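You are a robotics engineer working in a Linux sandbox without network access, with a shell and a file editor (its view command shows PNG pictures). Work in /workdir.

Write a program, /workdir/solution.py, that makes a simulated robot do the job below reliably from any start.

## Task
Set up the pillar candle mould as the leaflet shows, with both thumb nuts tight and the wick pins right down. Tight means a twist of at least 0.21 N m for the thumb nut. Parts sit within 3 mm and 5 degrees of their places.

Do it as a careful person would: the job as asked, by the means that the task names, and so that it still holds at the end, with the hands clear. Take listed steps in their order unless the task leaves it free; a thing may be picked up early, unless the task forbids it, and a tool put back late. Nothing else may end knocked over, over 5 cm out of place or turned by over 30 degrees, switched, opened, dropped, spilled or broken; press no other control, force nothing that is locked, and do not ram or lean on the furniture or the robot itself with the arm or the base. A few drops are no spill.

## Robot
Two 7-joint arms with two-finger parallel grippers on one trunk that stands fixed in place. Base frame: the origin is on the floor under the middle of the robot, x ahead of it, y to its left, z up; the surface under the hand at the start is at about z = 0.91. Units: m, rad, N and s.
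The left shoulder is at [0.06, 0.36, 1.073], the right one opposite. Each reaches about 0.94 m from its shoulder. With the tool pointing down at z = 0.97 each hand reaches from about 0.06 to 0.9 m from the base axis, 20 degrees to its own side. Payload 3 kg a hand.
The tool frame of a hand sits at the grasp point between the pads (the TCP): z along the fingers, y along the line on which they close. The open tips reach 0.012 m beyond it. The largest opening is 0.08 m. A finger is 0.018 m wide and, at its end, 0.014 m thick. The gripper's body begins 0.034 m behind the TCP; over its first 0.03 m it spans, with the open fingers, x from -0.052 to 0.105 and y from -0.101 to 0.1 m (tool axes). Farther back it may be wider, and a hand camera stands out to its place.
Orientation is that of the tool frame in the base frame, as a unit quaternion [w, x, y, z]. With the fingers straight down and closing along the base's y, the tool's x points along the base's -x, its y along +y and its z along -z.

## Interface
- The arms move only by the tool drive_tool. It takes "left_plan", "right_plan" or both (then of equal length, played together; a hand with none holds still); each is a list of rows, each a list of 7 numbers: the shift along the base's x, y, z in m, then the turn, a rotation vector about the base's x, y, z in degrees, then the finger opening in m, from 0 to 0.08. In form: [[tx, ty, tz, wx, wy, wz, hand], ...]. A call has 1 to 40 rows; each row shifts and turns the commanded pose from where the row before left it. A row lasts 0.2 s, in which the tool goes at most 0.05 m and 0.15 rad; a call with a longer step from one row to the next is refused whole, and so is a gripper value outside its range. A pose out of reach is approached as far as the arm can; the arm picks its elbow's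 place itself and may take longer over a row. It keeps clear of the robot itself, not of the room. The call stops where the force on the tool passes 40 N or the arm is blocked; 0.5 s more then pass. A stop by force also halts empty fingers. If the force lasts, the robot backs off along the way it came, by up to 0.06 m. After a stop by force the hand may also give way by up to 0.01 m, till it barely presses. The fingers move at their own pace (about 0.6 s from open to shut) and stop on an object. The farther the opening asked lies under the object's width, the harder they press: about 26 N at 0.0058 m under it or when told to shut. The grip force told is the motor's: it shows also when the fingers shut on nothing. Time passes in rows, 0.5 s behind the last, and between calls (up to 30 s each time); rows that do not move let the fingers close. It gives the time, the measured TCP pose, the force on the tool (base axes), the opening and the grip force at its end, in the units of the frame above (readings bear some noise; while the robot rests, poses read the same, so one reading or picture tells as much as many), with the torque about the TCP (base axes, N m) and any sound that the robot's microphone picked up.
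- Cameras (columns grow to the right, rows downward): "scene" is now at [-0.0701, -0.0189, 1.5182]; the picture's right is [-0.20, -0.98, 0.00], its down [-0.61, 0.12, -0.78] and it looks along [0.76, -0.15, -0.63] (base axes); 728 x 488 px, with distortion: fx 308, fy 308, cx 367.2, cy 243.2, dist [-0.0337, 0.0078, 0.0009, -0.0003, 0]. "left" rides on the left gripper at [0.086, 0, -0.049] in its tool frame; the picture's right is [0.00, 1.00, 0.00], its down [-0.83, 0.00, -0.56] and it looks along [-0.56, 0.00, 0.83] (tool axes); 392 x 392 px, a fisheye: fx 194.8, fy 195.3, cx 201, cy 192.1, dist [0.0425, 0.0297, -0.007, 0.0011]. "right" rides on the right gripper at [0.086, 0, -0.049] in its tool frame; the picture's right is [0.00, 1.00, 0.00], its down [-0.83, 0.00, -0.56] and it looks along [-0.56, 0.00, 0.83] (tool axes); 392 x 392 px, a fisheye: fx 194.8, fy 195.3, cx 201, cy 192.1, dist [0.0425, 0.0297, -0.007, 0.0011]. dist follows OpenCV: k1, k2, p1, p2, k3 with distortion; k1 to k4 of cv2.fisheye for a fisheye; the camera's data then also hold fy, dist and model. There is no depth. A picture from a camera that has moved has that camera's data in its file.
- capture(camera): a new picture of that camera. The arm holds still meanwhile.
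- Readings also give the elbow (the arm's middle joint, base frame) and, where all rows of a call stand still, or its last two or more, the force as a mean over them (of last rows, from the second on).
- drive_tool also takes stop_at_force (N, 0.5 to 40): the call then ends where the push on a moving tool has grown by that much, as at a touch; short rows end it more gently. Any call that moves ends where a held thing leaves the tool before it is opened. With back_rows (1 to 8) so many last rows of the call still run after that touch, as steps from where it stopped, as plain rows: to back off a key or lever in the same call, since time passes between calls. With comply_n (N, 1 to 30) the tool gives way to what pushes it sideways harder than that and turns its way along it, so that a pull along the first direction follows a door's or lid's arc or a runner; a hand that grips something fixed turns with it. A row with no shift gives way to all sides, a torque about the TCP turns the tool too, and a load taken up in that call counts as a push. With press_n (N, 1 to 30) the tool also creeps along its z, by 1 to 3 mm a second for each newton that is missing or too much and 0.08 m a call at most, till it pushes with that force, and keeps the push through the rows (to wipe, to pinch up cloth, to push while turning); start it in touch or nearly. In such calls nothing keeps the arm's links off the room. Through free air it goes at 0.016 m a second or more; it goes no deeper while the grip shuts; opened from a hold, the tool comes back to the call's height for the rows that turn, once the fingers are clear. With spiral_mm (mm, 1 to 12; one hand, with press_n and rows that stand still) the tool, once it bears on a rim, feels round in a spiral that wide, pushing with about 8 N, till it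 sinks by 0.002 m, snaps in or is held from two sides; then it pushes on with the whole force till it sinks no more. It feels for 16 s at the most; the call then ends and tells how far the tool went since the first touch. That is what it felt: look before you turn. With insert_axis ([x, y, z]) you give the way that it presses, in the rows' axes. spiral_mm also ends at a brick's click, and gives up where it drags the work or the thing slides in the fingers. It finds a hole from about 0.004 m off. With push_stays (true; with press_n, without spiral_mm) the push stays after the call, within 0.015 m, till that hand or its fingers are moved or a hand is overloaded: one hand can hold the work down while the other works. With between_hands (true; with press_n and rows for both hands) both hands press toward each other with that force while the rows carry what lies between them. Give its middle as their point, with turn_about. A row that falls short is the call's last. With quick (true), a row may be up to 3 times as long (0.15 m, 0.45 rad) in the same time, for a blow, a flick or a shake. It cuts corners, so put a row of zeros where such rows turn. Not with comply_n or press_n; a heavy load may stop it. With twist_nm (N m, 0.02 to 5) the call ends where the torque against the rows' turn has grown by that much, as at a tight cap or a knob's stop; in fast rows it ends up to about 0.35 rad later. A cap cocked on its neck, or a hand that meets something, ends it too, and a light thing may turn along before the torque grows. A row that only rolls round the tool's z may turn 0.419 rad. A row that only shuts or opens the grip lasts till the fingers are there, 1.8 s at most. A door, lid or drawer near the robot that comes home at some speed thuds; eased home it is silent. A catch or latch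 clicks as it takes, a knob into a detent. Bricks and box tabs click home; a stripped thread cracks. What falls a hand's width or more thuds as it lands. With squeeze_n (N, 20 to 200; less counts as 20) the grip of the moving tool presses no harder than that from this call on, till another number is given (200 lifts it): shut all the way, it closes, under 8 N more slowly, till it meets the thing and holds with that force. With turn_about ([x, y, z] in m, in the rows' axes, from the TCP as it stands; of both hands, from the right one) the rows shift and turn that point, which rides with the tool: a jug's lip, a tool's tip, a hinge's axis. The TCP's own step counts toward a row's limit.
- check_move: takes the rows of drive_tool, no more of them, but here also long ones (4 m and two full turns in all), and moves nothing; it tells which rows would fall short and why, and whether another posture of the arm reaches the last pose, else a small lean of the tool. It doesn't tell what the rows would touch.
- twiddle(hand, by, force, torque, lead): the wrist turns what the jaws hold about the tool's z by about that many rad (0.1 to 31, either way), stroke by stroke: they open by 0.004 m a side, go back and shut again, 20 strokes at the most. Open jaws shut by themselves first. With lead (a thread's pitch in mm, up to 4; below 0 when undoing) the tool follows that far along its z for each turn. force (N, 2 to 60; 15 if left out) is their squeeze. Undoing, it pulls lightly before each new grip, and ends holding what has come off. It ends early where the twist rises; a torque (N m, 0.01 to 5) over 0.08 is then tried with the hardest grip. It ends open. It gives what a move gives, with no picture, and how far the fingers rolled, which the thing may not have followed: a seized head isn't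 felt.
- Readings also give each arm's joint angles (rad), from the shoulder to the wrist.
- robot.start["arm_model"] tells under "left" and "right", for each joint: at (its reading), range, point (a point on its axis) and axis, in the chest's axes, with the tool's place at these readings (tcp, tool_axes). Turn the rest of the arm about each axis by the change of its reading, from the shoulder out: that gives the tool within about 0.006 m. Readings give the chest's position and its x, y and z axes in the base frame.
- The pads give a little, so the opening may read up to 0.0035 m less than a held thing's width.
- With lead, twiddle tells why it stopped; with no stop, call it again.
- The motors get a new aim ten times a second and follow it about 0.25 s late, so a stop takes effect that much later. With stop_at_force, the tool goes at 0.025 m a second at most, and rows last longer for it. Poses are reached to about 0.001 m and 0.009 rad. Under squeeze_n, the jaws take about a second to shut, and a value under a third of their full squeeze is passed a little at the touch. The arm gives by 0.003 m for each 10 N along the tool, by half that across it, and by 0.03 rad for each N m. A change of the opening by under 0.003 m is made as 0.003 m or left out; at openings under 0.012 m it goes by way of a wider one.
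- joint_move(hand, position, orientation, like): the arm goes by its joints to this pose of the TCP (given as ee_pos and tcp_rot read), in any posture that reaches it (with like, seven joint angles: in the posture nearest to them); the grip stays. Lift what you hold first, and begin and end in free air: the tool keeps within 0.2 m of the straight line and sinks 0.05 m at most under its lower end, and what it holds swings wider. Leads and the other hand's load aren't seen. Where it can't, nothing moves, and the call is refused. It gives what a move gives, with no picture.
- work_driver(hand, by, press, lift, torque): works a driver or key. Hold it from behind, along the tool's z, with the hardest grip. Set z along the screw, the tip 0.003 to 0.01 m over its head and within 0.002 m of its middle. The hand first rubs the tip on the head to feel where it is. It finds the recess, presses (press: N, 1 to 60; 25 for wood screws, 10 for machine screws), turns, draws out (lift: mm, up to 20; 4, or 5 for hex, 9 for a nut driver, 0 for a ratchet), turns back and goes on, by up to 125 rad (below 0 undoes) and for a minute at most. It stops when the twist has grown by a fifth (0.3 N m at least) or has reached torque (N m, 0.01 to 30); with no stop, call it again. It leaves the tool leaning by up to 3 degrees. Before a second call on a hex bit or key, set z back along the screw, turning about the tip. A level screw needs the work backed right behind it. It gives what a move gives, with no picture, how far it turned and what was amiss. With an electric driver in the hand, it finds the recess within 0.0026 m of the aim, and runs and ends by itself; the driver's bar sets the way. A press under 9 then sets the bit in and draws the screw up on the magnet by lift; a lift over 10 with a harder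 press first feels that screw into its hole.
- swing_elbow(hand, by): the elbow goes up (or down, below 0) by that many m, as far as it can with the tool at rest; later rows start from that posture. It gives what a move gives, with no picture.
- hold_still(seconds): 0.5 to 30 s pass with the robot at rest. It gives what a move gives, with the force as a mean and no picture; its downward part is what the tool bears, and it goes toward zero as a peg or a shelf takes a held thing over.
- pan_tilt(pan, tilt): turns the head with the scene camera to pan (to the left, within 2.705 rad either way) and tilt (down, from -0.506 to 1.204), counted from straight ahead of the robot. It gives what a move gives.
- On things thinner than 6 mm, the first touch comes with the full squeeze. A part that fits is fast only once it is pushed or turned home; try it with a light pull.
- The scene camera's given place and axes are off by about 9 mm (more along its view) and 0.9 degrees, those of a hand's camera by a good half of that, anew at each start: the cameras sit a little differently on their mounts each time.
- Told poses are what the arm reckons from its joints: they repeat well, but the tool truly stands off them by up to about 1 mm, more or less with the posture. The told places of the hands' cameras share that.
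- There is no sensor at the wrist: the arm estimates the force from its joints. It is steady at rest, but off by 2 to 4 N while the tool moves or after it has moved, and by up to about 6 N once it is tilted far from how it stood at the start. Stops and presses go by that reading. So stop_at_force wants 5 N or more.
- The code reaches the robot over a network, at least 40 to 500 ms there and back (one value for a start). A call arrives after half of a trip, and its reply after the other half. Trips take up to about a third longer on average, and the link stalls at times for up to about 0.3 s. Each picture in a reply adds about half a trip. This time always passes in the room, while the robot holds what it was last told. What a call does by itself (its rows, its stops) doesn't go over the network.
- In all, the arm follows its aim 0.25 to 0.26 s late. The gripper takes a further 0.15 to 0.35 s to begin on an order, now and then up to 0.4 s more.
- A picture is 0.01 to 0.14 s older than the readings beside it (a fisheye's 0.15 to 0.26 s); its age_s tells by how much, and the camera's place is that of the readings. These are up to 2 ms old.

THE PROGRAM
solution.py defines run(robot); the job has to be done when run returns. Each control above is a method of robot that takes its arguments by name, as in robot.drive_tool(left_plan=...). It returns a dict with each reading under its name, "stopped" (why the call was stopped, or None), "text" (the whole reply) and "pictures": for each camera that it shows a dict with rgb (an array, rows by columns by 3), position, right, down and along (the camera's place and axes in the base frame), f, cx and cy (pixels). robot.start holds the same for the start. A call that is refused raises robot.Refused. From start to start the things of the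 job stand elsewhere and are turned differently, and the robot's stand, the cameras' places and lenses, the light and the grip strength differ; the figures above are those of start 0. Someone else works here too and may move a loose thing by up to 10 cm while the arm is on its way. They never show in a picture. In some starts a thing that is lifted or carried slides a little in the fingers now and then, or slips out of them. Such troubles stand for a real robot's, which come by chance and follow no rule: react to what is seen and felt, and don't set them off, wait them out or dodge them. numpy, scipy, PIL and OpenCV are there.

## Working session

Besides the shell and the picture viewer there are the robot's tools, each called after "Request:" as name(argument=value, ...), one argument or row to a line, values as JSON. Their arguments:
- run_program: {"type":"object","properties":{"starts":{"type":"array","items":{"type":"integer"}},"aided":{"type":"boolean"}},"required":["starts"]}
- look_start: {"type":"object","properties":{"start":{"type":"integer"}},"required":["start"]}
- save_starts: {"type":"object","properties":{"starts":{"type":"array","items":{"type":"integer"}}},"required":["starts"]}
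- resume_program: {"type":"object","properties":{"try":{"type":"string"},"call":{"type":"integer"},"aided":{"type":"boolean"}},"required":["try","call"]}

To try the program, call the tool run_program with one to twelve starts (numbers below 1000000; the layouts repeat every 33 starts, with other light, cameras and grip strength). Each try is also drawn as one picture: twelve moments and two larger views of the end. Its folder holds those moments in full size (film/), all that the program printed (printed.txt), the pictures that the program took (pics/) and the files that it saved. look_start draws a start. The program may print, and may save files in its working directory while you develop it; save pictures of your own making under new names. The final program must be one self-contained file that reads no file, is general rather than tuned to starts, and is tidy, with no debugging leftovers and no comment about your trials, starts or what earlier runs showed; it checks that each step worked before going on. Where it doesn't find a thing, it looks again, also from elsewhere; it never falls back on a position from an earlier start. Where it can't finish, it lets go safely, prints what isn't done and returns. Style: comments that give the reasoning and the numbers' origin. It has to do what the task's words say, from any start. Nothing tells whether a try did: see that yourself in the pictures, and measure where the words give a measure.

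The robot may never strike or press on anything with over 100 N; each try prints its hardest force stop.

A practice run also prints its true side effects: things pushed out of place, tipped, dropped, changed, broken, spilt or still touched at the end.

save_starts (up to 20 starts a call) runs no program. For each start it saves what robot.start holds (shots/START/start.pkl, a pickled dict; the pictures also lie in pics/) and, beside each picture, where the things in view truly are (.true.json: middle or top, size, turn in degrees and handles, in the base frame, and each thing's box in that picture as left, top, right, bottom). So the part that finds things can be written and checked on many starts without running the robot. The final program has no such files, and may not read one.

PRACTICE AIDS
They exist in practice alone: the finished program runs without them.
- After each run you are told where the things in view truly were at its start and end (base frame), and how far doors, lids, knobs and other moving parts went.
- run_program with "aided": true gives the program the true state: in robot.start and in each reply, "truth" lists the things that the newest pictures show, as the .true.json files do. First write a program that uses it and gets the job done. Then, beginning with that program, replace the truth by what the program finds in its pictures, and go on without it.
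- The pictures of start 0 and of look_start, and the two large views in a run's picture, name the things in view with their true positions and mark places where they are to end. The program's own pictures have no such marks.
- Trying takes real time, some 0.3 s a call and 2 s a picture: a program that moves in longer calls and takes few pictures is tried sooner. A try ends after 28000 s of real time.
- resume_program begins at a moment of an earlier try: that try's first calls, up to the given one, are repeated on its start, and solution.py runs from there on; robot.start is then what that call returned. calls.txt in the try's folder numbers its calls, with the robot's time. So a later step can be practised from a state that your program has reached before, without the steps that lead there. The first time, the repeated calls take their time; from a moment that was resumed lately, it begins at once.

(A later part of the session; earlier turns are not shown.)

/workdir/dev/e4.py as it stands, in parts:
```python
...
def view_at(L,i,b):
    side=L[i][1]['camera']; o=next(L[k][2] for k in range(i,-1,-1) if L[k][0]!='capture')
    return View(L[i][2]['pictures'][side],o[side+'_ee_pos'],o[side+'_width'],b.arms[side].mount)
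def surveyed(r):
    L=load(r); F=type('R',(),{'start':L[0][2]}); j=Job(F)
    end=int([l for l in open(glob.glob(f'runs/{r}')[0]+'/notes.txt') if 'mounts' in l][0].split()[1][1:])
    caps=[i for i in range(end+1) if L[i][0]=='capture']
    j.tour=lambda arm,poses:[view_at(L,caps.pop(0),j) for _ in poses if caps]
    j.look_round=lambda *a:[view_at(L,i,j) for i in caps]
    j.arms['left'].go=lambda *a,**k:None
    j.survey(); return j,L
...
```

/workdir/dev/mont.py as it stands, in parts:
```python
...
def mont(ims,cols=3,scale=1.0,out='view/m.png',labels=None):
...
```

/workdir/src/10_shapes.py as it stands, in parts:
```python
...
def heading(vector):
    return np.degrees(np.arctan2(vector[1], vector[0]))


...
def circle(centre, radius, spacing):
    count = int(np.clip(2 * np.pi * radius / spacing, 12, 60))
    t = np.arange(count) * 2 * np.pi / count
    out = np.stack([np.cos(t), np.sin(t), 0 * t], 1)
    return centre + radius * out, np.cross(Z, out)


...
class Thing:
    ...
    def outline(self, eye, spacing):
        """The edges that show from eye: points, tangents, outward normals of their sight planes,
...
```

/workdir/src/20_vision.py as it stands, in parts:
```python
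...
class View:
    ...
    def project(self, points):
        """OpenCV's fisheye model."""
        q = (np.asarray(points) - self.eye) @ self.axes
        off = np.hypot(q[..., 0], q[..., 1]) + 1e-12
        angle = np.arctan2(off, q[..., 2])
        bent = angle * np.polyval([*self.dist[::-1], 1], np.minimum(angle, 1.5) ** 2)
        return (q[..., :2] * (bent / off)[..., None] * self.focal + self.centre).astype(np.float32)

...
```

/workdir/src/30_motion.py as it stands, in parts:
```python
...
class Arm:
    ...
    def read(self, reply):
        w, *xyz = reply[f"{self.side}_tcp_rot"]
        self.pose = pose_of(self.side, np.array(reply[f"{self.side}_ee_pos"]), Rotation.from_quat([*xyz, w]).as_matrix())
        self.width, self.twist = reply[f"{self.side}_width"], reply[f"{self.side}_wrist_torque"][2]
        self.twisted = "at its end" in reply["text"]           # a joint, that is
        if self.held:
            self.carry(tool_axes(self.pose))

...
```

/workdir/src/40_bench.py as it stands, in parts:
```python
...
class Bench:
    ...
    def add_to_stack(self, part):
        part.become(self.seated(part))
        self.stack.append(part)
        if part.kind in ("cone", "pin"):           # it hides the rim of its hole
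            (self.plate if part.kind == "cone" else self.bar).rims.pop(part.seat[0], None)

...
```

```bash
cd /workdir && awk '/grip bar/{f=1} f{print}' runs/034_start232/notes.txt | cut -c1-170 | tail -70; ls runs/034_start232/pics | tail -50 | grep png | tr '\n' ' '
```

```text
 431.1 #243 stop stopped in row 4 (right hand): the force on the tool changed 
 431.1 #243 insert bar [0.,0.] short 17.5 [0.5358,0.3764]
 433.6 #246 stack [0.9804,-5.2767] 0.05174 0.6163 174
 442.4 #252 stop stopped in row 4 (right hand): the force on the tool changed 
 442.4 #252 rubs 18
 446.8 #254 stop stopped in row 4 (right hand): the force on the tool changed 
 446.8 #254 rubs 17.9
 451.2 #256 stop stopped in row 4 (right hand): the force on the tool changed 
 451.2 #256 rubs 17.9
 455.4 #258 stop stopped in row 4 (right hand): the force on the tool changed 
 455.4 #258 insert bar [-0.3357,1.9716] short 17.9 [0.1552,2.2528]
 457.9 #261 stack [1.1886,-5.3658] 0.3233 0.6437 175
 466.7 #267 stop stopped in row 5 (right hand): the force on the tool changed 
 466.7 #267 rubs 15.5
 471.1 #269 stop stopped in row 4 (right hand): the force on the tool changed 
 471.1 #269 rubs 15.3
 475.4 #271 stop stopped in row 5 (right hand): the force on the tool changed 
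 475.4 #271 rubs 15.3
 479.9 #273 stop stopped in row 5 (right hand): the force on the tool changed 
 479.9 #273 insert bar [0.3357,-1.9716] short 15.2 [0.5651,-1.1827]
 482.3 #276 stack [1.2063,-3.6721] 2.799 0.5341 175
 491.3 #282 stop stopped in row 5 (right hand): the force on the tool changed 
 491.3 #282 rubs 16
 495.9 #284 stop stopped in row 6 (right hand): the force on the tool changed 
 495.9 #284 rubs 16
 500.2 #286 stop stopped in row 4 (right hand): the force on the tool changed 
 500.2 #286 rubs 15.9
 504.5 #288 stop stopped in row 4 (right hand): the force on the tool changed 
 504.5 #288 insert bar [-1.8437,0.7004] short 15.9 [-1.1538,1.1778]
 507.0 #291 stack [0.5473,-5.7493] 2.939 0.5281 176
 516.0 #297 stop stopped in row 5 (right hand): the force on the tool changed 
 516.0 #297 rubs 17.2
 520.5 #299 stop stopped in row 5 (right hand): the force on the tool changed 
 520.5 #299 rubs 17
 524.9 #301 stop stopped in row 5 (right hand): the force on the tool changed 
 524.9 #301 rubs 16.8
 529.3 #303 stop stopped in row 5 (right hand): the force on the tool changed 
 529.3 #303 insert bar [1.508,1.2712] short 16.7 [1.7864,1.7143]
 531.8 #306 stack [2.3496,-3.617] 1.949 0.4118 171
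 531.8 #306 stack [6.6786,-19.958] 2.657 0.4773 194
 539.5 #311 stop stopped in row 4 (right hand): the force on the tool changed 
 539.5 #311 rubs 22.7
 543.9 #313 stop stopped in row 5 (right hand): the force on the tool changed 
 543.9 #313 rubs 22.4
 548.3 #315 stop stopped in row 4 (right hand): the force on the tool changed 
 548.3 #315 rubs 22.4
 552.6 #317 stop stopped in row 4 (right hand): the force on the tool changed 
 552.6 #317 insert bar [-1.508,-1.2712] short 22.7 [-1.303,-1.1398]
 554.9 #320 stack [4.1616,-11.353] 2.894 0.6145 174
 566.3 #327 insert bar [1.8437,-0.7004] short -0.2994 [1.3243,-0.3006]
 570.6 #330 stack [1.5249,-0.7045] 0.5861 0.6623 412
 570.6 #330 PLACED bar 0.4102 0.975 120
 576.8 #333 sight nut [0.6867,1.0982] 1 70
 580.2 #336 sight nut [0.4637,0.6112] 1 79
 587.0 #341 grip nut right 0.01 [40.2281,0.,0.] 0.029
 587.0 #342 hold [0.2999,0.2691,14.601] 1 37
 593.4 #346 held nut [0.2451,-0.0378,0.] 0.9189 37 0.029
 593.4 #346 stack [-0.1402,0.2574] 0.1118 0.8662 340
 595.9 #348 stack [0.0556,0.0511] -0.02873 0.8054 348
 605.0 #354 insert nut [0.,0.] short -1.4 [0.3498,-0.2157]
 608.4 #357 stack [-3.3292,-5.993] 1.965 0.1247 393
 608.4 #357 stack [-4.1915,-1.213] -0.8741 0.06941 389
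 608.4 #357 MISHAP the plate is not where it was
 625.9 #365 find stack 0.1085 [-0.5207,2.0991,0.] -0.01899
 625.9 #365 find stack 0.08822 [19.2962,-14.6013,0.] -35.05
 651.0 #379 find stack 0.1496 [-3.5106,8.8772,0.] -3.9
 651.0 #379 find stack 0.1231 [24.6681,77.526,0.] -24.15
 674.8 #391 find stack 0.1469 [-3.7262,8.0172,0.] -4.398
 674.8 #391 find stack 0.1179 [23.757,-24.358,0.] -32.6
 674.8 #391 GIVE UP I cannot find the plate
361_right.png 372_right.png 375_right.png 378_right.png 384_right.png 388_right.png 391_right.png 400_right.png 402_right.png 404_right.png 406_right.png 408_right.png 411_right.png 413_right.png 415_right.png 417_right.png 419_right.png 421_right.png 423_right.png 425_right.png 427_right.png 429_right.png 432_right.png 434_right.png 436_right.png 
```

View /workdir/runs/034_start232/film.png

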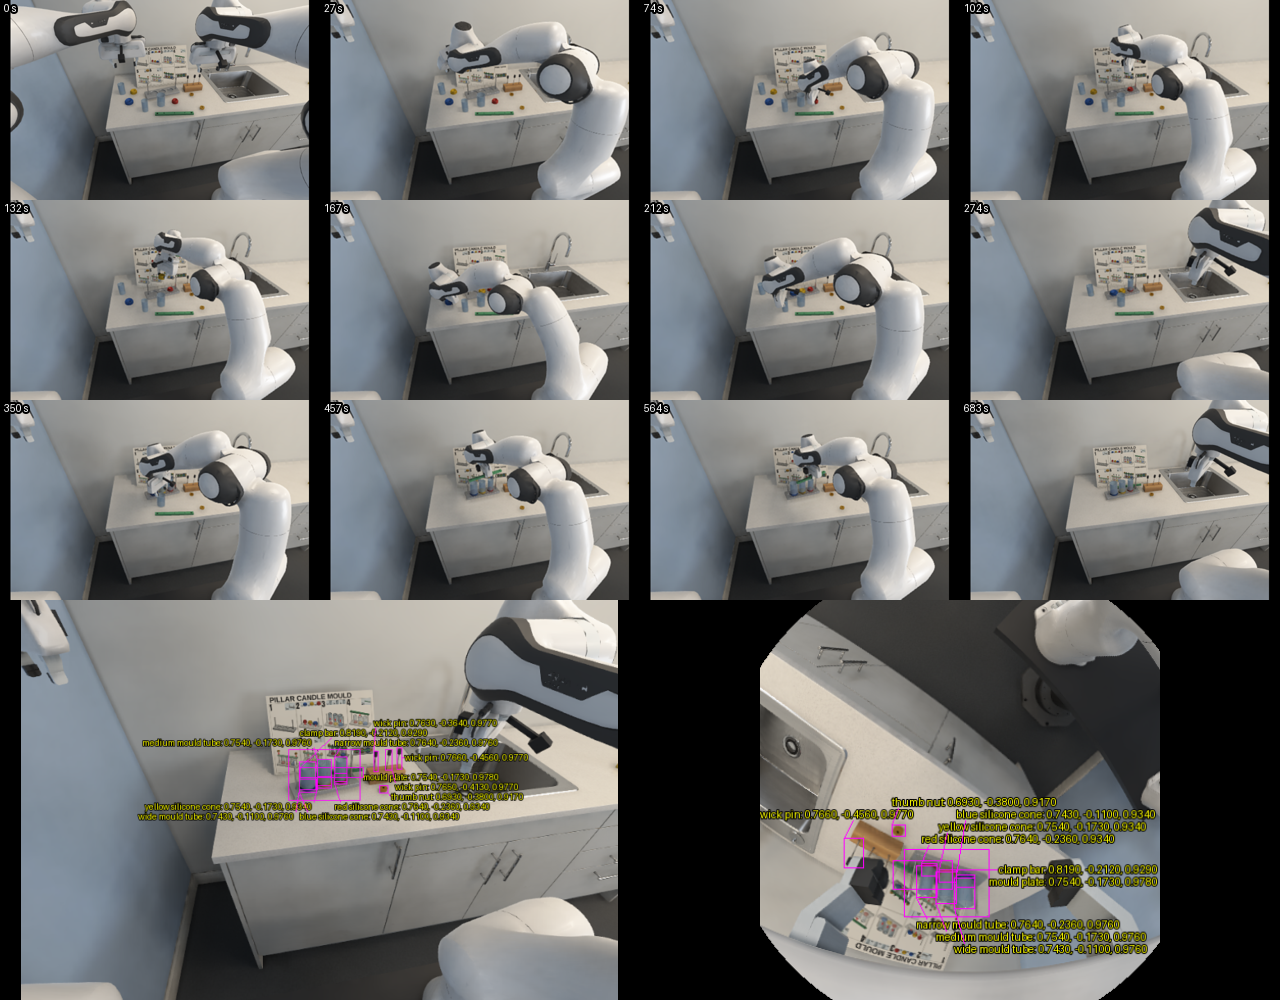

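```bash
cd /workdir && awk '/PLACED wide tube/{f=1} f{print} /insert bar/{exit}' runs/034_start232/notes.txt | cut -c1-170; cat dev/e4.py; cat dev/e6.py; cat dev/mont.py
```

```text
 382.5 #213 PLACED wide tube 0.6049 0.7444 133
 390.0 #216 sight bar [-0.0953,0.5843] 0.92 150
 393.3 #219 sight bar [-0.1654,0.067] 0.9375 128
 400.0 #224 grip bar right 0.01 [81.6777,10.,0.] 0.02
 400.0 #225 hold [-2.8031,0.2151,14.5342] 0.9038 104
 406.8 #229 held bar [0.1532,-0.0278,-0.] 0.9126 103 0.02
 406.8 #229 stack [2.3,-12.814] 0.008046 0.8846 163
 409.6 #231 stack [0.8946,-5.8943] -0.01234 0.6977 176
 418.2 #237 stop stopped in row 4 (right hand): the force on the tool changed 
 418.2 #237 rubs 17.3
 422.6 #239 stop stopped in row 5 (right hand): the force on the tool changed 
 422.6 #239 rubs 17.5
 426.8 #241 stop stopped in row 4 (right hand): the force on the tool changed 
 426.8 #241 rubs 17.5
 431.1 #243 stop stopped in row 4 (right hand): the force on the tool changed 
 431.1 #243 insert bar [0.,0.] short 17.5 [0.5358,0.3764]
# offline: survey from a log's first captures, whatever the moves between them
import sys; A=sys.argv[1:]; sys.argv=sys.argv[:1]
exec(open('dev/e1.py').read()); exec(open('src/50_plan.py').read()); exec(open('src/60_job.py').read())
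def load(r): return pickle.load(open(glob.glob(f'runs/{r}')[0]+'/log.pkl','rb'))
def view_at(L,i,b):
    side=L[i][1]['camera']; o=next(L[k][2] for k in range(i,-1,-1) if L[k][0]!='capture')
    return View(L[i][2]['pictures'][side],o[side+'_ee_pos'],o[side+'_width'],b.arms[side].mount)
def surveyed(r):
    L=load(r); F=type('R',(),{'start':L[0][2]}); j=Job(F)
    end=int([l for l in open(glob.glob(f'runs/{r}')[0]+'/notes.txt') if 'mounts' in l][0].split()[1][1:])
    caps=[i for i in range(end+1) if L[i][0]=='capture']
    j.tour=lambda arm,poses:[view_at(L,caps.pop(0),j) for _ in poses if caps]
    j.look_round=lambda *a:[view_at(L,i,j) for i in caps]
    j.arms['left'].go=lambda *a,**k:None
    j.survey(); return j,L
if __name__=='__main__':
  for r in A:
    NOTES.clear(); t0=time.time(); j,L=surveyed(r); T=truths(L[:30]); E={}
    for t in j.scene: E.setdefault(t.kind,[]).append(err(t,T)[1:])
    print(r,f'{time.time()-t0:.0f}s',' '.join(f"{k}:{max(np.linalg.norm(e) for e,_ in v):.1f}" for k,v in E.items()),[n for n in NOTES if 'pin' in n])
# per-part support and choice of leaders for the looks before each nut insertion
import sys; B=sys.argv[1:]; sys.argv=sys.argv[:1]; __name__='x'
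exec(open('dev/e4.py').read())
import re
for r in B:
    j,L=surveyed(r); notes=open(f'runs/{r}/notes.txt').read().split('\n')
    for p in j.cones+j.tubes+[j.bar]: j.add_to_stack(p)
    for n in j.nuts: j.forget(n)
    last=None; shown=0
    for l in notes:
        w=l.split()
        if len(w)>2 and w[2]=='stack': last=int(w[1][1:])
        if len(w)>3 and (w[2:4]==['insert','nut'] or 'plate is not' in l) and shown<4:
            shown+=1; v=view_at(L,last,j)
            nut=Thing('nut',None,v.tcp-0.015*Z); j.scene.append(nut)
            c,s=j.fitted_stack([v],[t.moved(t.p) for t in j.stack],j.stack,(12,7,6,4,2.5,2))
            for t,x in zip(j.stack,c): t.become(x)
            stud=lambda c:min((c[0].world([x,0,0]) for x in STUD_AT),key=lambda p:np.linalg.norm(p[:2]-v.tcp[:2]))
            out=[]
            for lead in ([j.plate],[j.plate,j.bar],[j.plate,j.bar]+j.cones):
                d,s2=j.fitted_stack([v],[t.moved(t.p) for t in j.stack],lead,(6,4,2.5,2))
                out.append(f'{((stud(d)-stud(c))@v.tool*[-1000,1000,0])[:2].round(1)} {s2:.2f}')
            j.scene.remove(nut)
            print(r[-3:],last,f'{s:.2f}',' '.join(f'{x.kind[0]}{x.support:.1f}/{x.sighted:.0f}' for x in c if x.sighted>8),'|',*out,'|',' '.join(w[4:7]))
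import sys,pickle,numpy as np,cv2
def mont(ims,cols=3,scale=1.0,out='view/m.png',labels=None):
    ims=[cv2.resize(np.ascontiguousarray(i),None,fx=scale,fy=scale,interpolation=cv2.INTER_CUBIC) for i in ims]
    h=max(i.shape[0] for i in ims); w=max(i.shape[1] for i in ims)
    rows=(len(ims)+cols-1)//cols
    W=np.zeros((rows*h,cols*w,3),np.uint8)
    for k,i in enumerate(ims):
        if i.ndim==2: i=np.dstack([i]*3)
        i=i.copy()
        if labels: cv2.putText(i,str(labels[k]),(4,14),cv2.FONT_HERSHEY_SIMPLEX,0.5,(255,0,255),1)
        W[(k//cols)*h:(k//cols)*h+i.shape[0],(k%cols)*w:(k%cols)*w+i.shape[1]]=i
    cv2.imwrite(out,W[...,::-1])
```

```bash
cd /workdir && export OMP_NUM_THREADS=1 && cat > dev/e7.py <<'E'
import sys; B=sys.argv[1:]; sys.argv=sys.argv[:1]; __name__='x'
exec(open('dev/e4.py').read()); exec(open('dev/mont.py').read())
def draw(v,pic,things,scale=2):
    im=cv2.resize(np.ascontiguousarray(pic),None,fx=scale,fy=scale,interpolation=cv2.INTER_CUBIC)
    for t in things:
        P=v.project(t.outline(v.eye,0.004)[0])
        for x,y in P: cv2.circle(im,(int((x+.5)*scale),int((y+.5)*scale)),1,(255,0,255) if t.kind=='plate' else (255,255,0),-1)
    return im
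E
cat > /tmp/t.py <<'E'
exec(open('dev/e7.py').read())
j,L=surveyed('034_start232')
print(j.plate.p,heading(j.plate.R[:,0]))
for p in j.cones+j.tubes: j.add_to_stack(p)
ims=[]
for i in (213,229,231,246):
    v=view_at(L,i,j); ims.append(draw(v,L[i][2]['pictures']['right']['rgb'],j.stack)[100:700,60:740])
mont(ims,2,0.9)
E
python3 /tmp/t.py; grep -n "stack" runs/034_start232/notes.txt | head -30 | cut -c1-100
```

```text
[ 0.754  -0.1734  0.91  ] 99.68100874607943
16:  85.3 #42 stack [0.0067,0.9138] 0.06573 0.9343 137
17:  87.7 #44 stack [0.026,0.0384] -0.04404 0.9362 141
19: 100.1 #53 stack [-0.1731,-0.1848] 0.04505 0.8736 226
26: 133.6 #70 stack [0.631,-0.5752] 0.01258 0.8605 258
27: 136.1 #72 stack [0.0324,0.0179] -0.02364 0.7813 214
29: 147.9 #81 stack [-0.2682,0.2784] -0.09883 0.8481 332
36: 180.0 #97 stack [0.3616,-0.1709] 0.1041 0.9583 108
37: 182.5 #99 stack [-0.0045,0.13] 0.1274 0.9444 116
39: 194.4 #108 stack [-0.0897,-0.1622] -0.03792 0.9744 214
46: 219.4 #124 stack [-0.5796,0.3872] 0.06013 0.9254 114
47: 221.9 #126 stack [-0.1273,-0.0087] -0.07591 0.9194 98
50: 234.3 #135 stack [0.2939,-0.3143] -0.1812 0.9143 240
55: 268.0 #148 find stack 0.7868 [-0.1812,0.6911,0.] 0.02588
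64: 330.0 #176 stack [-0.0821,-0.5263] 0.042 0.9333 210
65: 332.4 #178 stack [0.0852,0.3494] -0.0158 0.9353 213
67: 344.6 #187 stack [-0.0307,-0.5975] 0.0292 0.9239 425
74: 368.6 #203 stack [0.3159,-0.1131] -0.01937 0.9286 144
75: 371.1 #205 stack [0.3146,0.1941] 0.1442 0.97 153
77: 382.5 #213 stack [-0.3671,-0.3737] -0.1765 0.9302 305
84: 406.8 #229 stack [2.3,-12.814] 0.008046 0.8846 163
85: 409.6 #231 stack [0.8946,-5.8943] -0.01234 0.6977 176
94: 433.6 #246 stack [0.9804,-5.2767] 0.05174 0.6163 174
103: 457.9 #261 stack [1.1886,-5.3658] 0.3233 0.6437 175
112: 482.3 #276 stack [1.2063,-3.6721] 2.799 0.5341 175
121: 507.0 #291 stack [0.5473,-5.7493] 2.939 0.5281 176
130: 531.8 #306 stack [2.3496,-3.617] 1.949 0.4118 171
131: 531.8 #306 stack [6.6786,-19.958] 2.657 0.4773 194
140: 554.9 #320 stack [4.1616,-11.353] 2.894 0.6145 174
142: 570.6 #330 stack [1.5249,-0.7045] 0.5861 0.6623 412
149: 593.4 #346 stack [-0.1402,0.2574] 0.1118 0.8662 340
```

View /workdir/view/m.png

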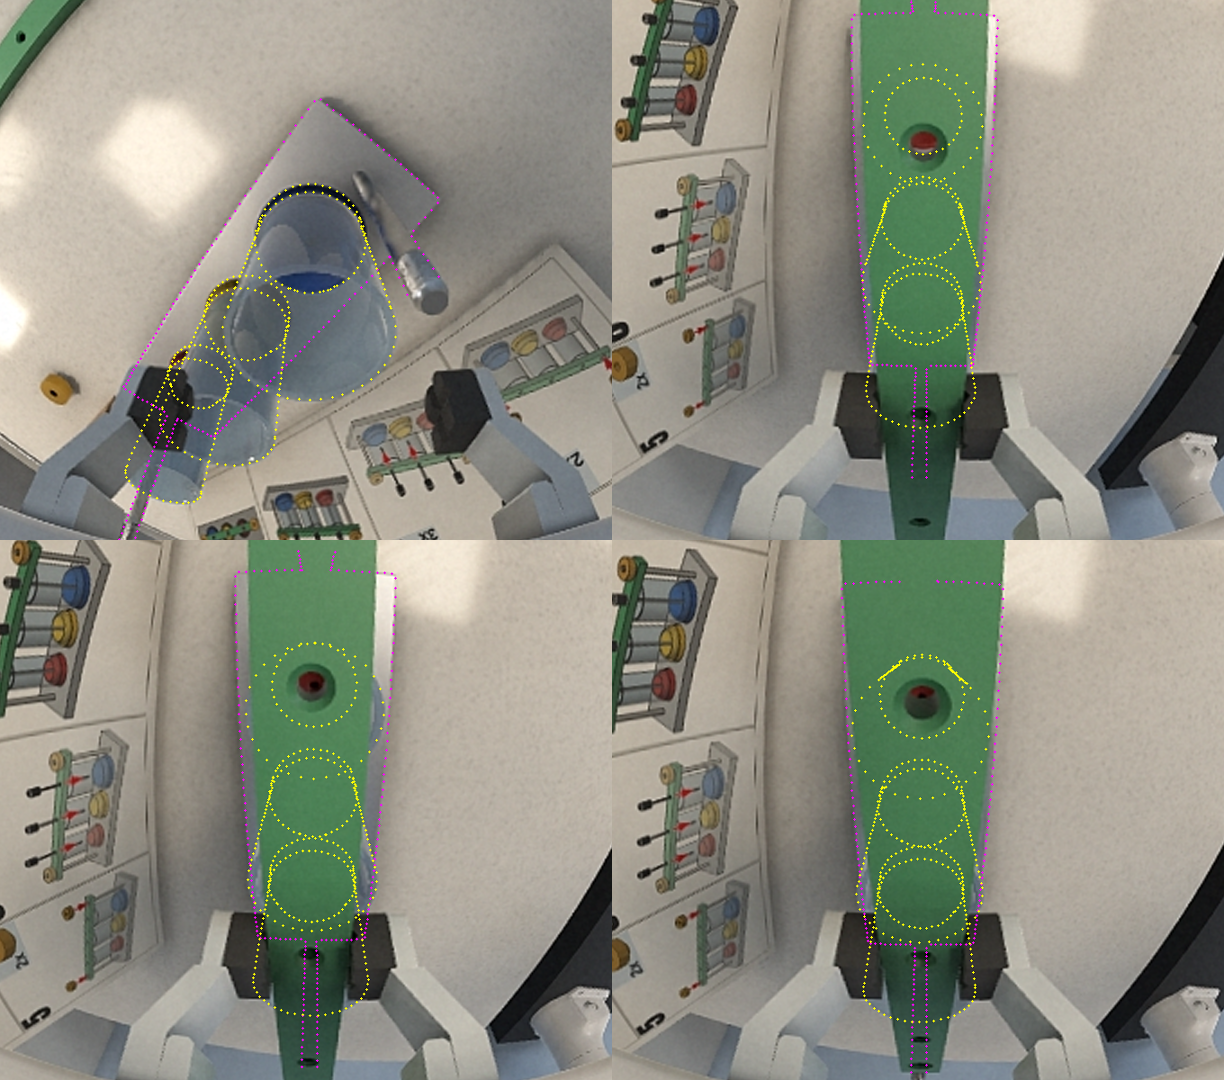

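```bash
cd /workdir && python3 - <<'E'
import glob,re,numpy as np
for r in sorted(glob.glob('runs/03[0134]_start*')):
    N=open(r+'/notes.txt').read().split('\n'); on=False; out=[]
    for l in N:
        w=l.split()
        if len(w)<3: continue
        if w[2:4]==['held','bar']: on=True; out.append('H%.1f'%eval(w[4])[0])
        if on and w[2]=='stack': out.append('%.1f'%np.linalg.norm(eval(w[3])))
        if on and w[2]=='insert': out.append('i%.0f'%float(w[6]))
        if on and w[2]=='rubs': out.append('r')
        if w[2] in('PLACED','MISHAP'): on=False
    print(r[-3:],' '.join(out).replace('r r r','R')[:110],end=' | ')
E
echo; awk '/PLACED bar/{f=1} f{print}' runs/034_start237/notes.txt | grep -v -E " stop | wind | stroke | nut [01] " | cut -c1-150 | head -90
```

```text
200 H0.0 0.4 0.1 i30 0.1 i30 0.0 i30 0.3 i30 0.3 i30 0.3 i30 0.2 i30 0.2 i30 H-0.0 0.6 0.3 i0 0.1 | 201 H0.0 0.5 0.4 i1 0.2 | 202 H-0.0 0.6 0.2 i0 0.4 | 203 H-0.7 2.5 2.9 i-0 0.7 | 204 H0.1 0.8 0.3 i-0 0.3 | 205 H0.1 0.3 0.7 r i-0 0.4 | 206 H-0.0 0.7 0.1 i0 0.1 | 207 H0.5 0.1 0.1 R i2 0.1 R i2 0.4 | 208 H0.1 0.8 0.3 i0 0.4 | 209 H0.0 0.4 0.1 i0 0.2 | 210 H0.5 4.0 4.1 R i2 0.5 R i2 0.5 | 211 H0.3 0.8 0.3 i28 0.2 i-0 0.3 | 212 H0.2 0.2 0.3 i-0 0.3 | 213 H-0.7 0.7 0.2 r r i-0 0.1 | 214 H0.5 0.2 0.3 i1 0.2 | 215 H0.1 0.8 0.5 i-0 0.2 | 216 H3.2 1.2 0.8 R i3 0.3 R i3 0.6 | 217 H0.1 0.6 0.1 i-0 0.4 | 218 H0.1 0.2 0.5 r r i0 0.5 | 219 H0.3 0.4 0.2 i-0 0.2 | 220 H0.2 0.8 0.4 i0 0.6 | 221 H0.3 0.7 0.2 i0 0.3 | 211 H0.1 1.0 0.7 r r i0 0.2 | 213 H-0.9 0.9 1.2 R i0 0.3 | 217 H0.1 1.3 0.5 i0 0.4 | 222 H0.2 0.1 0.3 r i-0 0.2 | 223 H-0.2 1.1 0.2 r i-0 0.2 | 224 H0.1 0.7 0.2 i0 0.4 | 225 H0.3 0.7 0.1 i0 0.3 | 226 H-0.8 0.1 0.3 i-0 0.4 | 227 H0.1 1.0 0.4 i0 0.4 | 228 H0.2 0.8 0.2 r r i0 0.2 | 229 H-0.2 0.7 0.3 i-0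 0.1 | 230 H0.1 1.6 0.7 i30 0.0 i0 0.3 | 231 H0.0 0.6 0.3 i0 0.4 | 232 H0.2 13.0 6.0 R i18 5.4 R i18 5.5 R i15 3.9 R i16 5.8 R i17 4.3 21.0 R i23 12.1 i-0 1.7 | 233 H0.0 0.6 0.4 r r i0 0.3 | 234 H0.0 0.1 0.3 r i0 0.2 | 235 H-0.1 0.9 0.6 i0 0.2 | 236 H0.3 1.0 0.5 i0 0.4 | 237 H-0.0 0.4 0.1 r i-0 0.4 | 238 H-0.6 0.9 0.5 i0 0.3 | 239 H-0.2 1.1 0.1 i0 0.5 | 
 522.3 #270 PLACED bar 1.946 0.8739 119
 528.6 #273 sight nut [1.589,1.0994] 1 60
 532.7 #276 sight nut [0.2691,0.4636] 1 72
 541.0 #281 grip nut right 0.01 [42.8448,0.,0.] 0.0293
 541.0 #282 hold [0.0078,0.2138,14.2016] 1 33
 543.0 #283 MISHAP the nut slipped out of the fingers
 563.9 #292 find stack 0.907 [0.2485,-0.0517,0.] 0.1915
 563.9 #292 identify nut 1.00/105t0* 1.00/105t0 0.97/102t180 0.48/125t90
 598.5 #304 identify nut 0.84/225t0* 0.84/225t0 0.48/27t90 0.33/250t90
 598.5 #304 closer nut 0.84 225 [0.5198,-0.3774,0.9195] 0
 607.8 #307 sight nut [1.0173,0.8916] 1 60
 611.9 #310 sight nut [0.3593,0.2753] 1 72
 620.2 #315 grip nut right 0.01 [42.8359,0.,0.] 0.029
 620.2 #316 hold [0.8119,0.1389,14.1014] 1 32
 627.7 #320 held nut [-0.101,-0.0132,0.] 1 32 0.029
 627.7 #320 stack [-0.0962,0.3504] -0.02515 0.9493 320
 630.6 #322 stack [0.152,0.238] -0.06191 0.8647 372
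 641.2 #328 insert nut [0.,0.] short 0.09946 [-0.5497,0.7267]
 645.4 #331 stack [-0.6382,0.0525] 0.2601 0.9123 350
 645.4 #331 PLACED nut 0.4561 0.9286 56
 652.6 #333 sight nut [0.166,-0.1578] 1 59
 656.6 #336 sight nut [0.6796,-0.5736] 1 70
 665.1 #341 grip nut right 0.01 [-50.6439,10.,0.] 0.029
 665.1 #342 hold [-2.4533,0.4103,14.594] 1 34
 668.4 #344 MISHAP the nut slipped out of the fingers
 690.7 #353 find stack 0.9109 [-0.6424,-2.4267,0.] 0.1989
 690.7 #353 identify nut 0.78/104t180* 0.76/105t0 0.38/126t90 0.35/123t90
 723.4 #364 identify nut 0.89/209t0* 0.89/209t0 0.52/203t180 0.25/230t90
 723.4 #364 closer nut 0.5222 203 [0.6982,-0.5917,0.9195] 0
 733.2 #367 sight nut [-0.496,-0.4932] 0.9836 61
 737.4 #370 sight nut [0.0257,0.0908] 0.9722 72
 745.9 #375 grip nut right 0.01 [37.0467,0.,0.] 0.0352
 748.6 #376 MISHAP the fingers did not close on the nut
 769.5 #385 find stack 0.4609 [-0.6375,-1.8086,0.] 0.226
 769.5 #385 find stack 0.3529 [16.0429,-20.432,0.] -9.344
 798.1 #399 find stack 0.8649 [0.3143,1.8002,0.] -0.2799
 805.5 #401 sight nut [-0.4726,-1.1371] 0.9667 60
 809.6 #404 sight nut [0.0256,0.2677] 1 71
 818.3 #409 grip nut right 0.01 [65.0897,0.,0.] 0.0286
 818.3 #410 hold [1.9188,0.711,15.0031] 1 33
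 825.6 #414 held nut [-0.8939,-0.5883,0.] 0.8438 32 0.0286
 825.6 #414 stack [0.353,-0.4482] 0.0689 0.9089 236
 828.6 #416 stack [0.32,0.0373] -0.0118 0.974 213
 837.0 #421 insert nut [0.,0.] short 8.6 [0.0015,-0.2233]
 839.4 #424 stack [0.0988,-0.1739] -0.02291 0.974 212
 847.9 #429 insert nut [1.2516,1.56] short 8.8 [1.0449,1.3532]
 850.4 #432 stack [0.0313,0.1001] 0.02031 0.9737 212
 860.8 #438 insert nut [-1.2516,-1.56] short -0.6999 [-1.3239,-1.2493]
 864.6 #441 stack [-0.1191,0.1002] -0.1007 0.6285 262
 864.6 #441 PLACED nut -10.73 0.9038 52
 864.6 #441 MISHAP the nut does not sit on its seat
 884.1 #449 find stack 0.8102 [-0.484,0.2289,0.] 0.02455
 884.1 #449 identify nut 0.00/5t90 0.00/5t90 0.00/3t0 0.00/1t180
 884.1 #449 identify nut 0.95/152t16* 0.94/168t4 0.94/167t3 0.94/166t4
 884.1 #449 seat? nut 0.4237 177 [0.3709,-0.0137,0.] 0.7974
 916.9 #460 identify nut 0.11/129t90 0.10/128t90 0.10/96t0 0.09/108t90
 916.9 #460 identify nut 0.89/214t3* 0.89/214t3 0.88/214t2 0.88/214t3
 916.9 #460 seat? nut 0.4372 231 [0.5992,-0.2847,0.] 0.7379
 916.9 #460 closer nut 0.7236 199 [0.6595,-0.2949,1.0337] 2.501
 916.9 #460 FERRY nut right [0.6595,-0.2949,1.0396,71.2002,10.,0.] 0.01 to [0.608,-0.416,0.91] 0 10.98
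 929.8 #463 sight nut [-0.0079,0.0214] 1 59
 934.0 #466 sight nut [-0.453,-0.1944] 0.9286 70
 942.4 #471 grip nut right 0.01 [71.2002,10.,0.] 0.029
 942.4 #472 hold [-2.5806,0.332,15.0602] 0.8182 33
 956.4 #478 set down nut [0.608,-0.416,0.91] 0 -0.001275
 960.2 #481 sight nut [-1.5867,0.284] 0.8113 53
 966.2 #484 sight nut [-0.6556,-0.0551] 0.6885 61
 970.3 #487 sight nut [-0.6855,-0.4584] 0.5915 71
 978.6 #492 grip nut right 0.01 [15.1779,0.,0.] 0.0286
 978.6 #493 hold [-0.3434,0.2057,13.6986] 0.7097 31
 985.4 #497 held nut [-0.0489,0.0021,-0.] 0.6129 31 0.0286
 985.4 #497 stack [0.3798,-0.179] 0.06161 0.9111 239
 988.3 #499 stack [0.1295,-0.2353] -0.01124 0.9577 204
 996.6 #504 insert nut [0.,0.] short 11.2 [-0.4237,0.4317]
 999.0 #507 stack [0.0958,0.1819] 0.05853 0.9857 204
1006.8 #512 insert nut [1.2521,1.5596] short 10.9 [1.2724,0.9431]
1009.3 #515 stack [-0.1734,-0.2013] 0.0299 0.9459 208
1017.3 #520 insert nut [-1.2521,-1.5596] short 11.1 [-1.0094,-1.659]
1019.7 #523 stack [-0.1499,0.1194] -0.0387 0.9714 204
1027.7 #528 insert nut [-0.6996,1.844] short 11.1 [-0.3881,1.7261]
1030.2 #531 stack [0.0488,-0.1666] -0.002239 0.9306 204
1034.2 #533 insert nut [1.9517,-0.2844] short 11.2 [1.8673,-0.3071]
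1036.6 #536 stack [-0.2995,0.0405] 0.005359 0.9565 201
1044.7 #541 insert nut [-1.9517,0.2844] short 10.9 [-1.9431,0.2518]
1047.1 #544 stack [0.5545,0.3346] -0.03397 0.9855 202
1055.1 #549 insert nut [0.6996,-1.844] short 10.8 [0.7651,-1.7789]
1057.6 #552 stack [-0.2861,-0.1267] 0.05786 0.9178 205
1065.6 #557 insert nut [2.5041,3.1192] short 11.2 [2.3444,3.0412]
1068.1 #560 stack [0.2001,-0.1923] -0.002989 0.971 202
1078.5 #566 insert nut [-2.5041,-3.1192] short -2.5 [-2.3502,-2.9662]
```

```bash
cd /workdir && python3 - <<'E'
import glob,re,numpy as np,collections
S=collections.defaultdict(list); I=collections.defaultdict(list)
for r in sorted(glob.glob('runs/03[0134]_start*')):
    N=open(r+'/notes.txt').read().split('\n'); kind=None; n=0
    for l in N:
        w=l.split()
        if len(w)<3: continue
        if w[2]=='held': kind=[k for k in w if k in('cone','tube','bar','nut','pin')][0]; n=0
        if w[2]=='stack': S[kind].append((np.linalg.norm(eval(w[3])),abs(float(w[4])),r[-3:],w[1],float(w[5])))
        if w[2]=='insert': n+=1
        if w[2] in('PLACED','MISHAP'):
            if kind: I[kind].append((n,r[-3:]))
            kind=None
for k,v in S.items():
    a=np.array([x[0] for x in v]); print(k,len(v),np.percentile(a,[50,90,99]).round(2),[(round(x[0],1),round(x[1],1),x[2],x[3],x[4]) for x in sorted(v,reverse=True) if x[2]!='232'][:5])
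for k,v in I.items(): print(k,collections.Counter(n for n,_ in v),[x for x in v if x[0]>3])
E
awk '/1078.5/{f=1} f{print}' runs/034_start237/notes.txt | grep -v -E " stop | wind | stroke | nut [01] | stack " | cut -c1-150 | head -40
```

```text
cone 393 [0.34 0.74 1.2 ] [(np.float64(1.7), 0.2, '238', '#204', 0.8571), (np.float64(1.7), 0.2, '202', '#65', 0.8305), (np.float64(1.6), 1.1, '233', '#44', 0.7692), (np.float64(1.2), 0.1, '210', '#42', 0.8769), (np.float64(1.2), 0.0, '229', '#119', 0.9425)]
tube 391 [0.37 0.91 2.5 ] [(np.float64(3.4), 0.5, '213', '#307', 0.8108), (np.float64(3.2), 0.1, '213', '#305', 0.775), (np.float64(2.8), 0.1, '205', '#242', 0.7392), (np.float64(2.6), 0.7, '226', '#223', 0.9516), (np.float64(2.5), 0.5, '216', '#292', 0.8768)]
bar 150 [ 0.38  1.37 12.56] [(np.float64(4.1), 0.1, '210', '#204', 0.6467), (np.float64(4.0), 0.0, '210', '#202', 0.6047), (np.float64(2.9), 0.0, '203', '#235', 0.6757), (np.float64(2.5), 0.1, '203', '#233', 0.5843), (np.float64(1.6), 0.2, '230', '#259', 0.8696)]
nut 423 [ 0.39  4.5  18.95] [(np.float64(19.4), 10.4, '217', '#586', 0.2409), (np.float64(19.3), 10.2, '217', '#350', 0.2455), (np.float64(19.1), 10.2, '217', '#418', 0.2398), (np.float64(19.1), 10.2, '217', '#760', 0.2466), (np.float64(19.0), 10.2, '217', '#452', 0.2478)]
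None 1000 [0.31 0.78 1.33] [(np.float64(17.3), 9.6, '208', '#448', 0.141), (np.float64(13.7), 6.5, '200', '#644', 0.1332), (np.float64(8.3), 3.9, '208', '#448', 0.1105), (np.float64(1.7), 0.4, '217', '#395', 0.7734), (np.float64(1.6), 0.8, '202', '#538', 0.6675)]
pin 379 [0.19 0.62 1.43] [(np.float64(2.4), 0.4, '210', '#617', 0.6383), (np.float64(1.8), 0.2, '223', '#713', 0.734), (np.float64(1.7), 0.2, '235', '#562', 0.8085), (np.float64(1.4), 0.0, '220', '#825', 0.9024), (np.float64(1.4), 0.0, '220', '#808', 0.9024)]
cone Counter({1: 122, 2: 4, 4: 1, 3: 1}) [(4, '223')]
tube Counter({1: 129, 0: 4}) []
bar Counter({1: 37, 2: 5, 8: 1, 7: 1}) [(8, '200'), (7, '232')]
nut Counter({1: 69, 0: 37, 2: 10, 3: 5, 8: 2, 9: 1}) [(8, '202'), (8, '213'), (9, '237')]
pin Counter({1: 116, 25: 1, 3: 1}) [(25, '220')]
1078.5 #566 insert nut [-2.5041,-3.1192] short -2.5 [-2.3502,-2.9662]
1082.1 #569 PLACED nut -10.66 1 52
1082.1 #569 MISHAP the nut does not sit on its seat
1101.6 #577 identify nut 0.07/4t90 0.07/4t90 0.00/0t0 0.00/0t0
1101.6 #577 identify nut 0.95/170t3* 0.94/165t3 0.94/164t4 0.93/165t177
1101.6 #577 seat? nut 0.4413 179 [0.6364,-0.8119,0.] 0.7971
1134.5 #588 identify nut 0.11/130t90 0.11/102t0 0.10/107t90 0.10/108t90
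1134.5 #588 identify nut 0.91/222t177* 0.91/221t3 0.91/220t3 0.91/222t3
1134.5 #588 seat? nut 0.428 236 [0.7881,-0.8002,0.] 0.7644
1134.5 #588 closer nut 0.9005 221 [0.6595,-0.2952,1.034] 177.3
1134.5 #588 FERRY nut right [0.6595,-0.2952,1.0443,63.1648,-30.,0.] 0.01 to [0.5787,-0.3912,0.9279] 103.1 -105
1148.4 #591 sight nut [-0.0776,-0.3927] 0.9412 68
1160.4 #598 grip nut right 0.01 [63.1648,-30.,0.] 0.0293
1160.4 #599 hold [0.6996,-0.2786,0.1322] 0.7381 42
1177.0 #605 set down nut [0.5787,-0.3912,0.9279] 103.1 0.001456
1206.2 #617 identify nut 0.90/123t90* 0.62/124t90 0.46/103t0 0.46/103t0
1240.2 #629 identify nut 0.85/219t90* 0.71/216t90 0.29/198t0 0.28/198t0
1240.2 #629 closer nut 0.8493 219 [0.577,-0.4047,0.9247] 90
1240.2 #629 FERRY nut right [0.577,-0.4047,0.9249,-106.6126,-10.,0.] -0.0003607 to [0.5733,-0.4113,0.9205] 35 120
1248.5 #632 sight nut [0.0175,-1.2394] 0.9661 59
1261.0 #639 grip nut right -0.0003607 [-106.4753,-10.,0.] 0.029
1261.0 #640 hold [-10.7009,0.,1.8877] 0.8182 33
1279.6 #646 set down nut [0.5733,-0.4113,0.9205] 35 0.001449
1302.2 #657 identify nut 1.00/103t0* 1.00/103t0 0.98/101t180 0.55/120t90
1336.3 #669 identify nut 0.96/207t0* 0.96/207t0 0.39/200t180 0.37/228t90
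1336.3 #669 closer nut 0.9662 207 [0.5724,-0.4093,0.9195] 0
1345.2 #672 sight nut [0.6803,0.6115] 1 60
1349.5 #675 sight nut [0.4179,0.4067] 1 72
1358.1 #680 grip nut right 0.01 [39.5014,0.,0.] 0.0293
1358.1 #681 hold [0.7952,0.1666,13.704] 1 33
1364.7 #685 held nut [-0.041,-0.0111,0.] 1 33 0.0293
1378.2 #693 insert nut [0.,0.] short 0.5976 [0.0331,1.0904]
1382.1 #696 PLACED nut 0.7369 0.8772 57
1821.8 #961 sight pin [0.231,0.1338] 1 37
1825.9 #964 sight pin [0.5591,-0.1611] 1 47
1834.0 #969 grip pin right 0.006895 [-7.2681,10.,0.] 0.0132
1834.0 #970 hold [-20.27,-0.2281,113.9109] 0.6667 10
1842.8 #974 held pin [0.1438,-0.1555,0.] 0.6667 10 0.0132
1862.0 #983 insert pin [0.,0.] short -0.201 [-0.2326,0.2357]
1865.9 #986 PLACED pin -0.3455 0.7105 38
```

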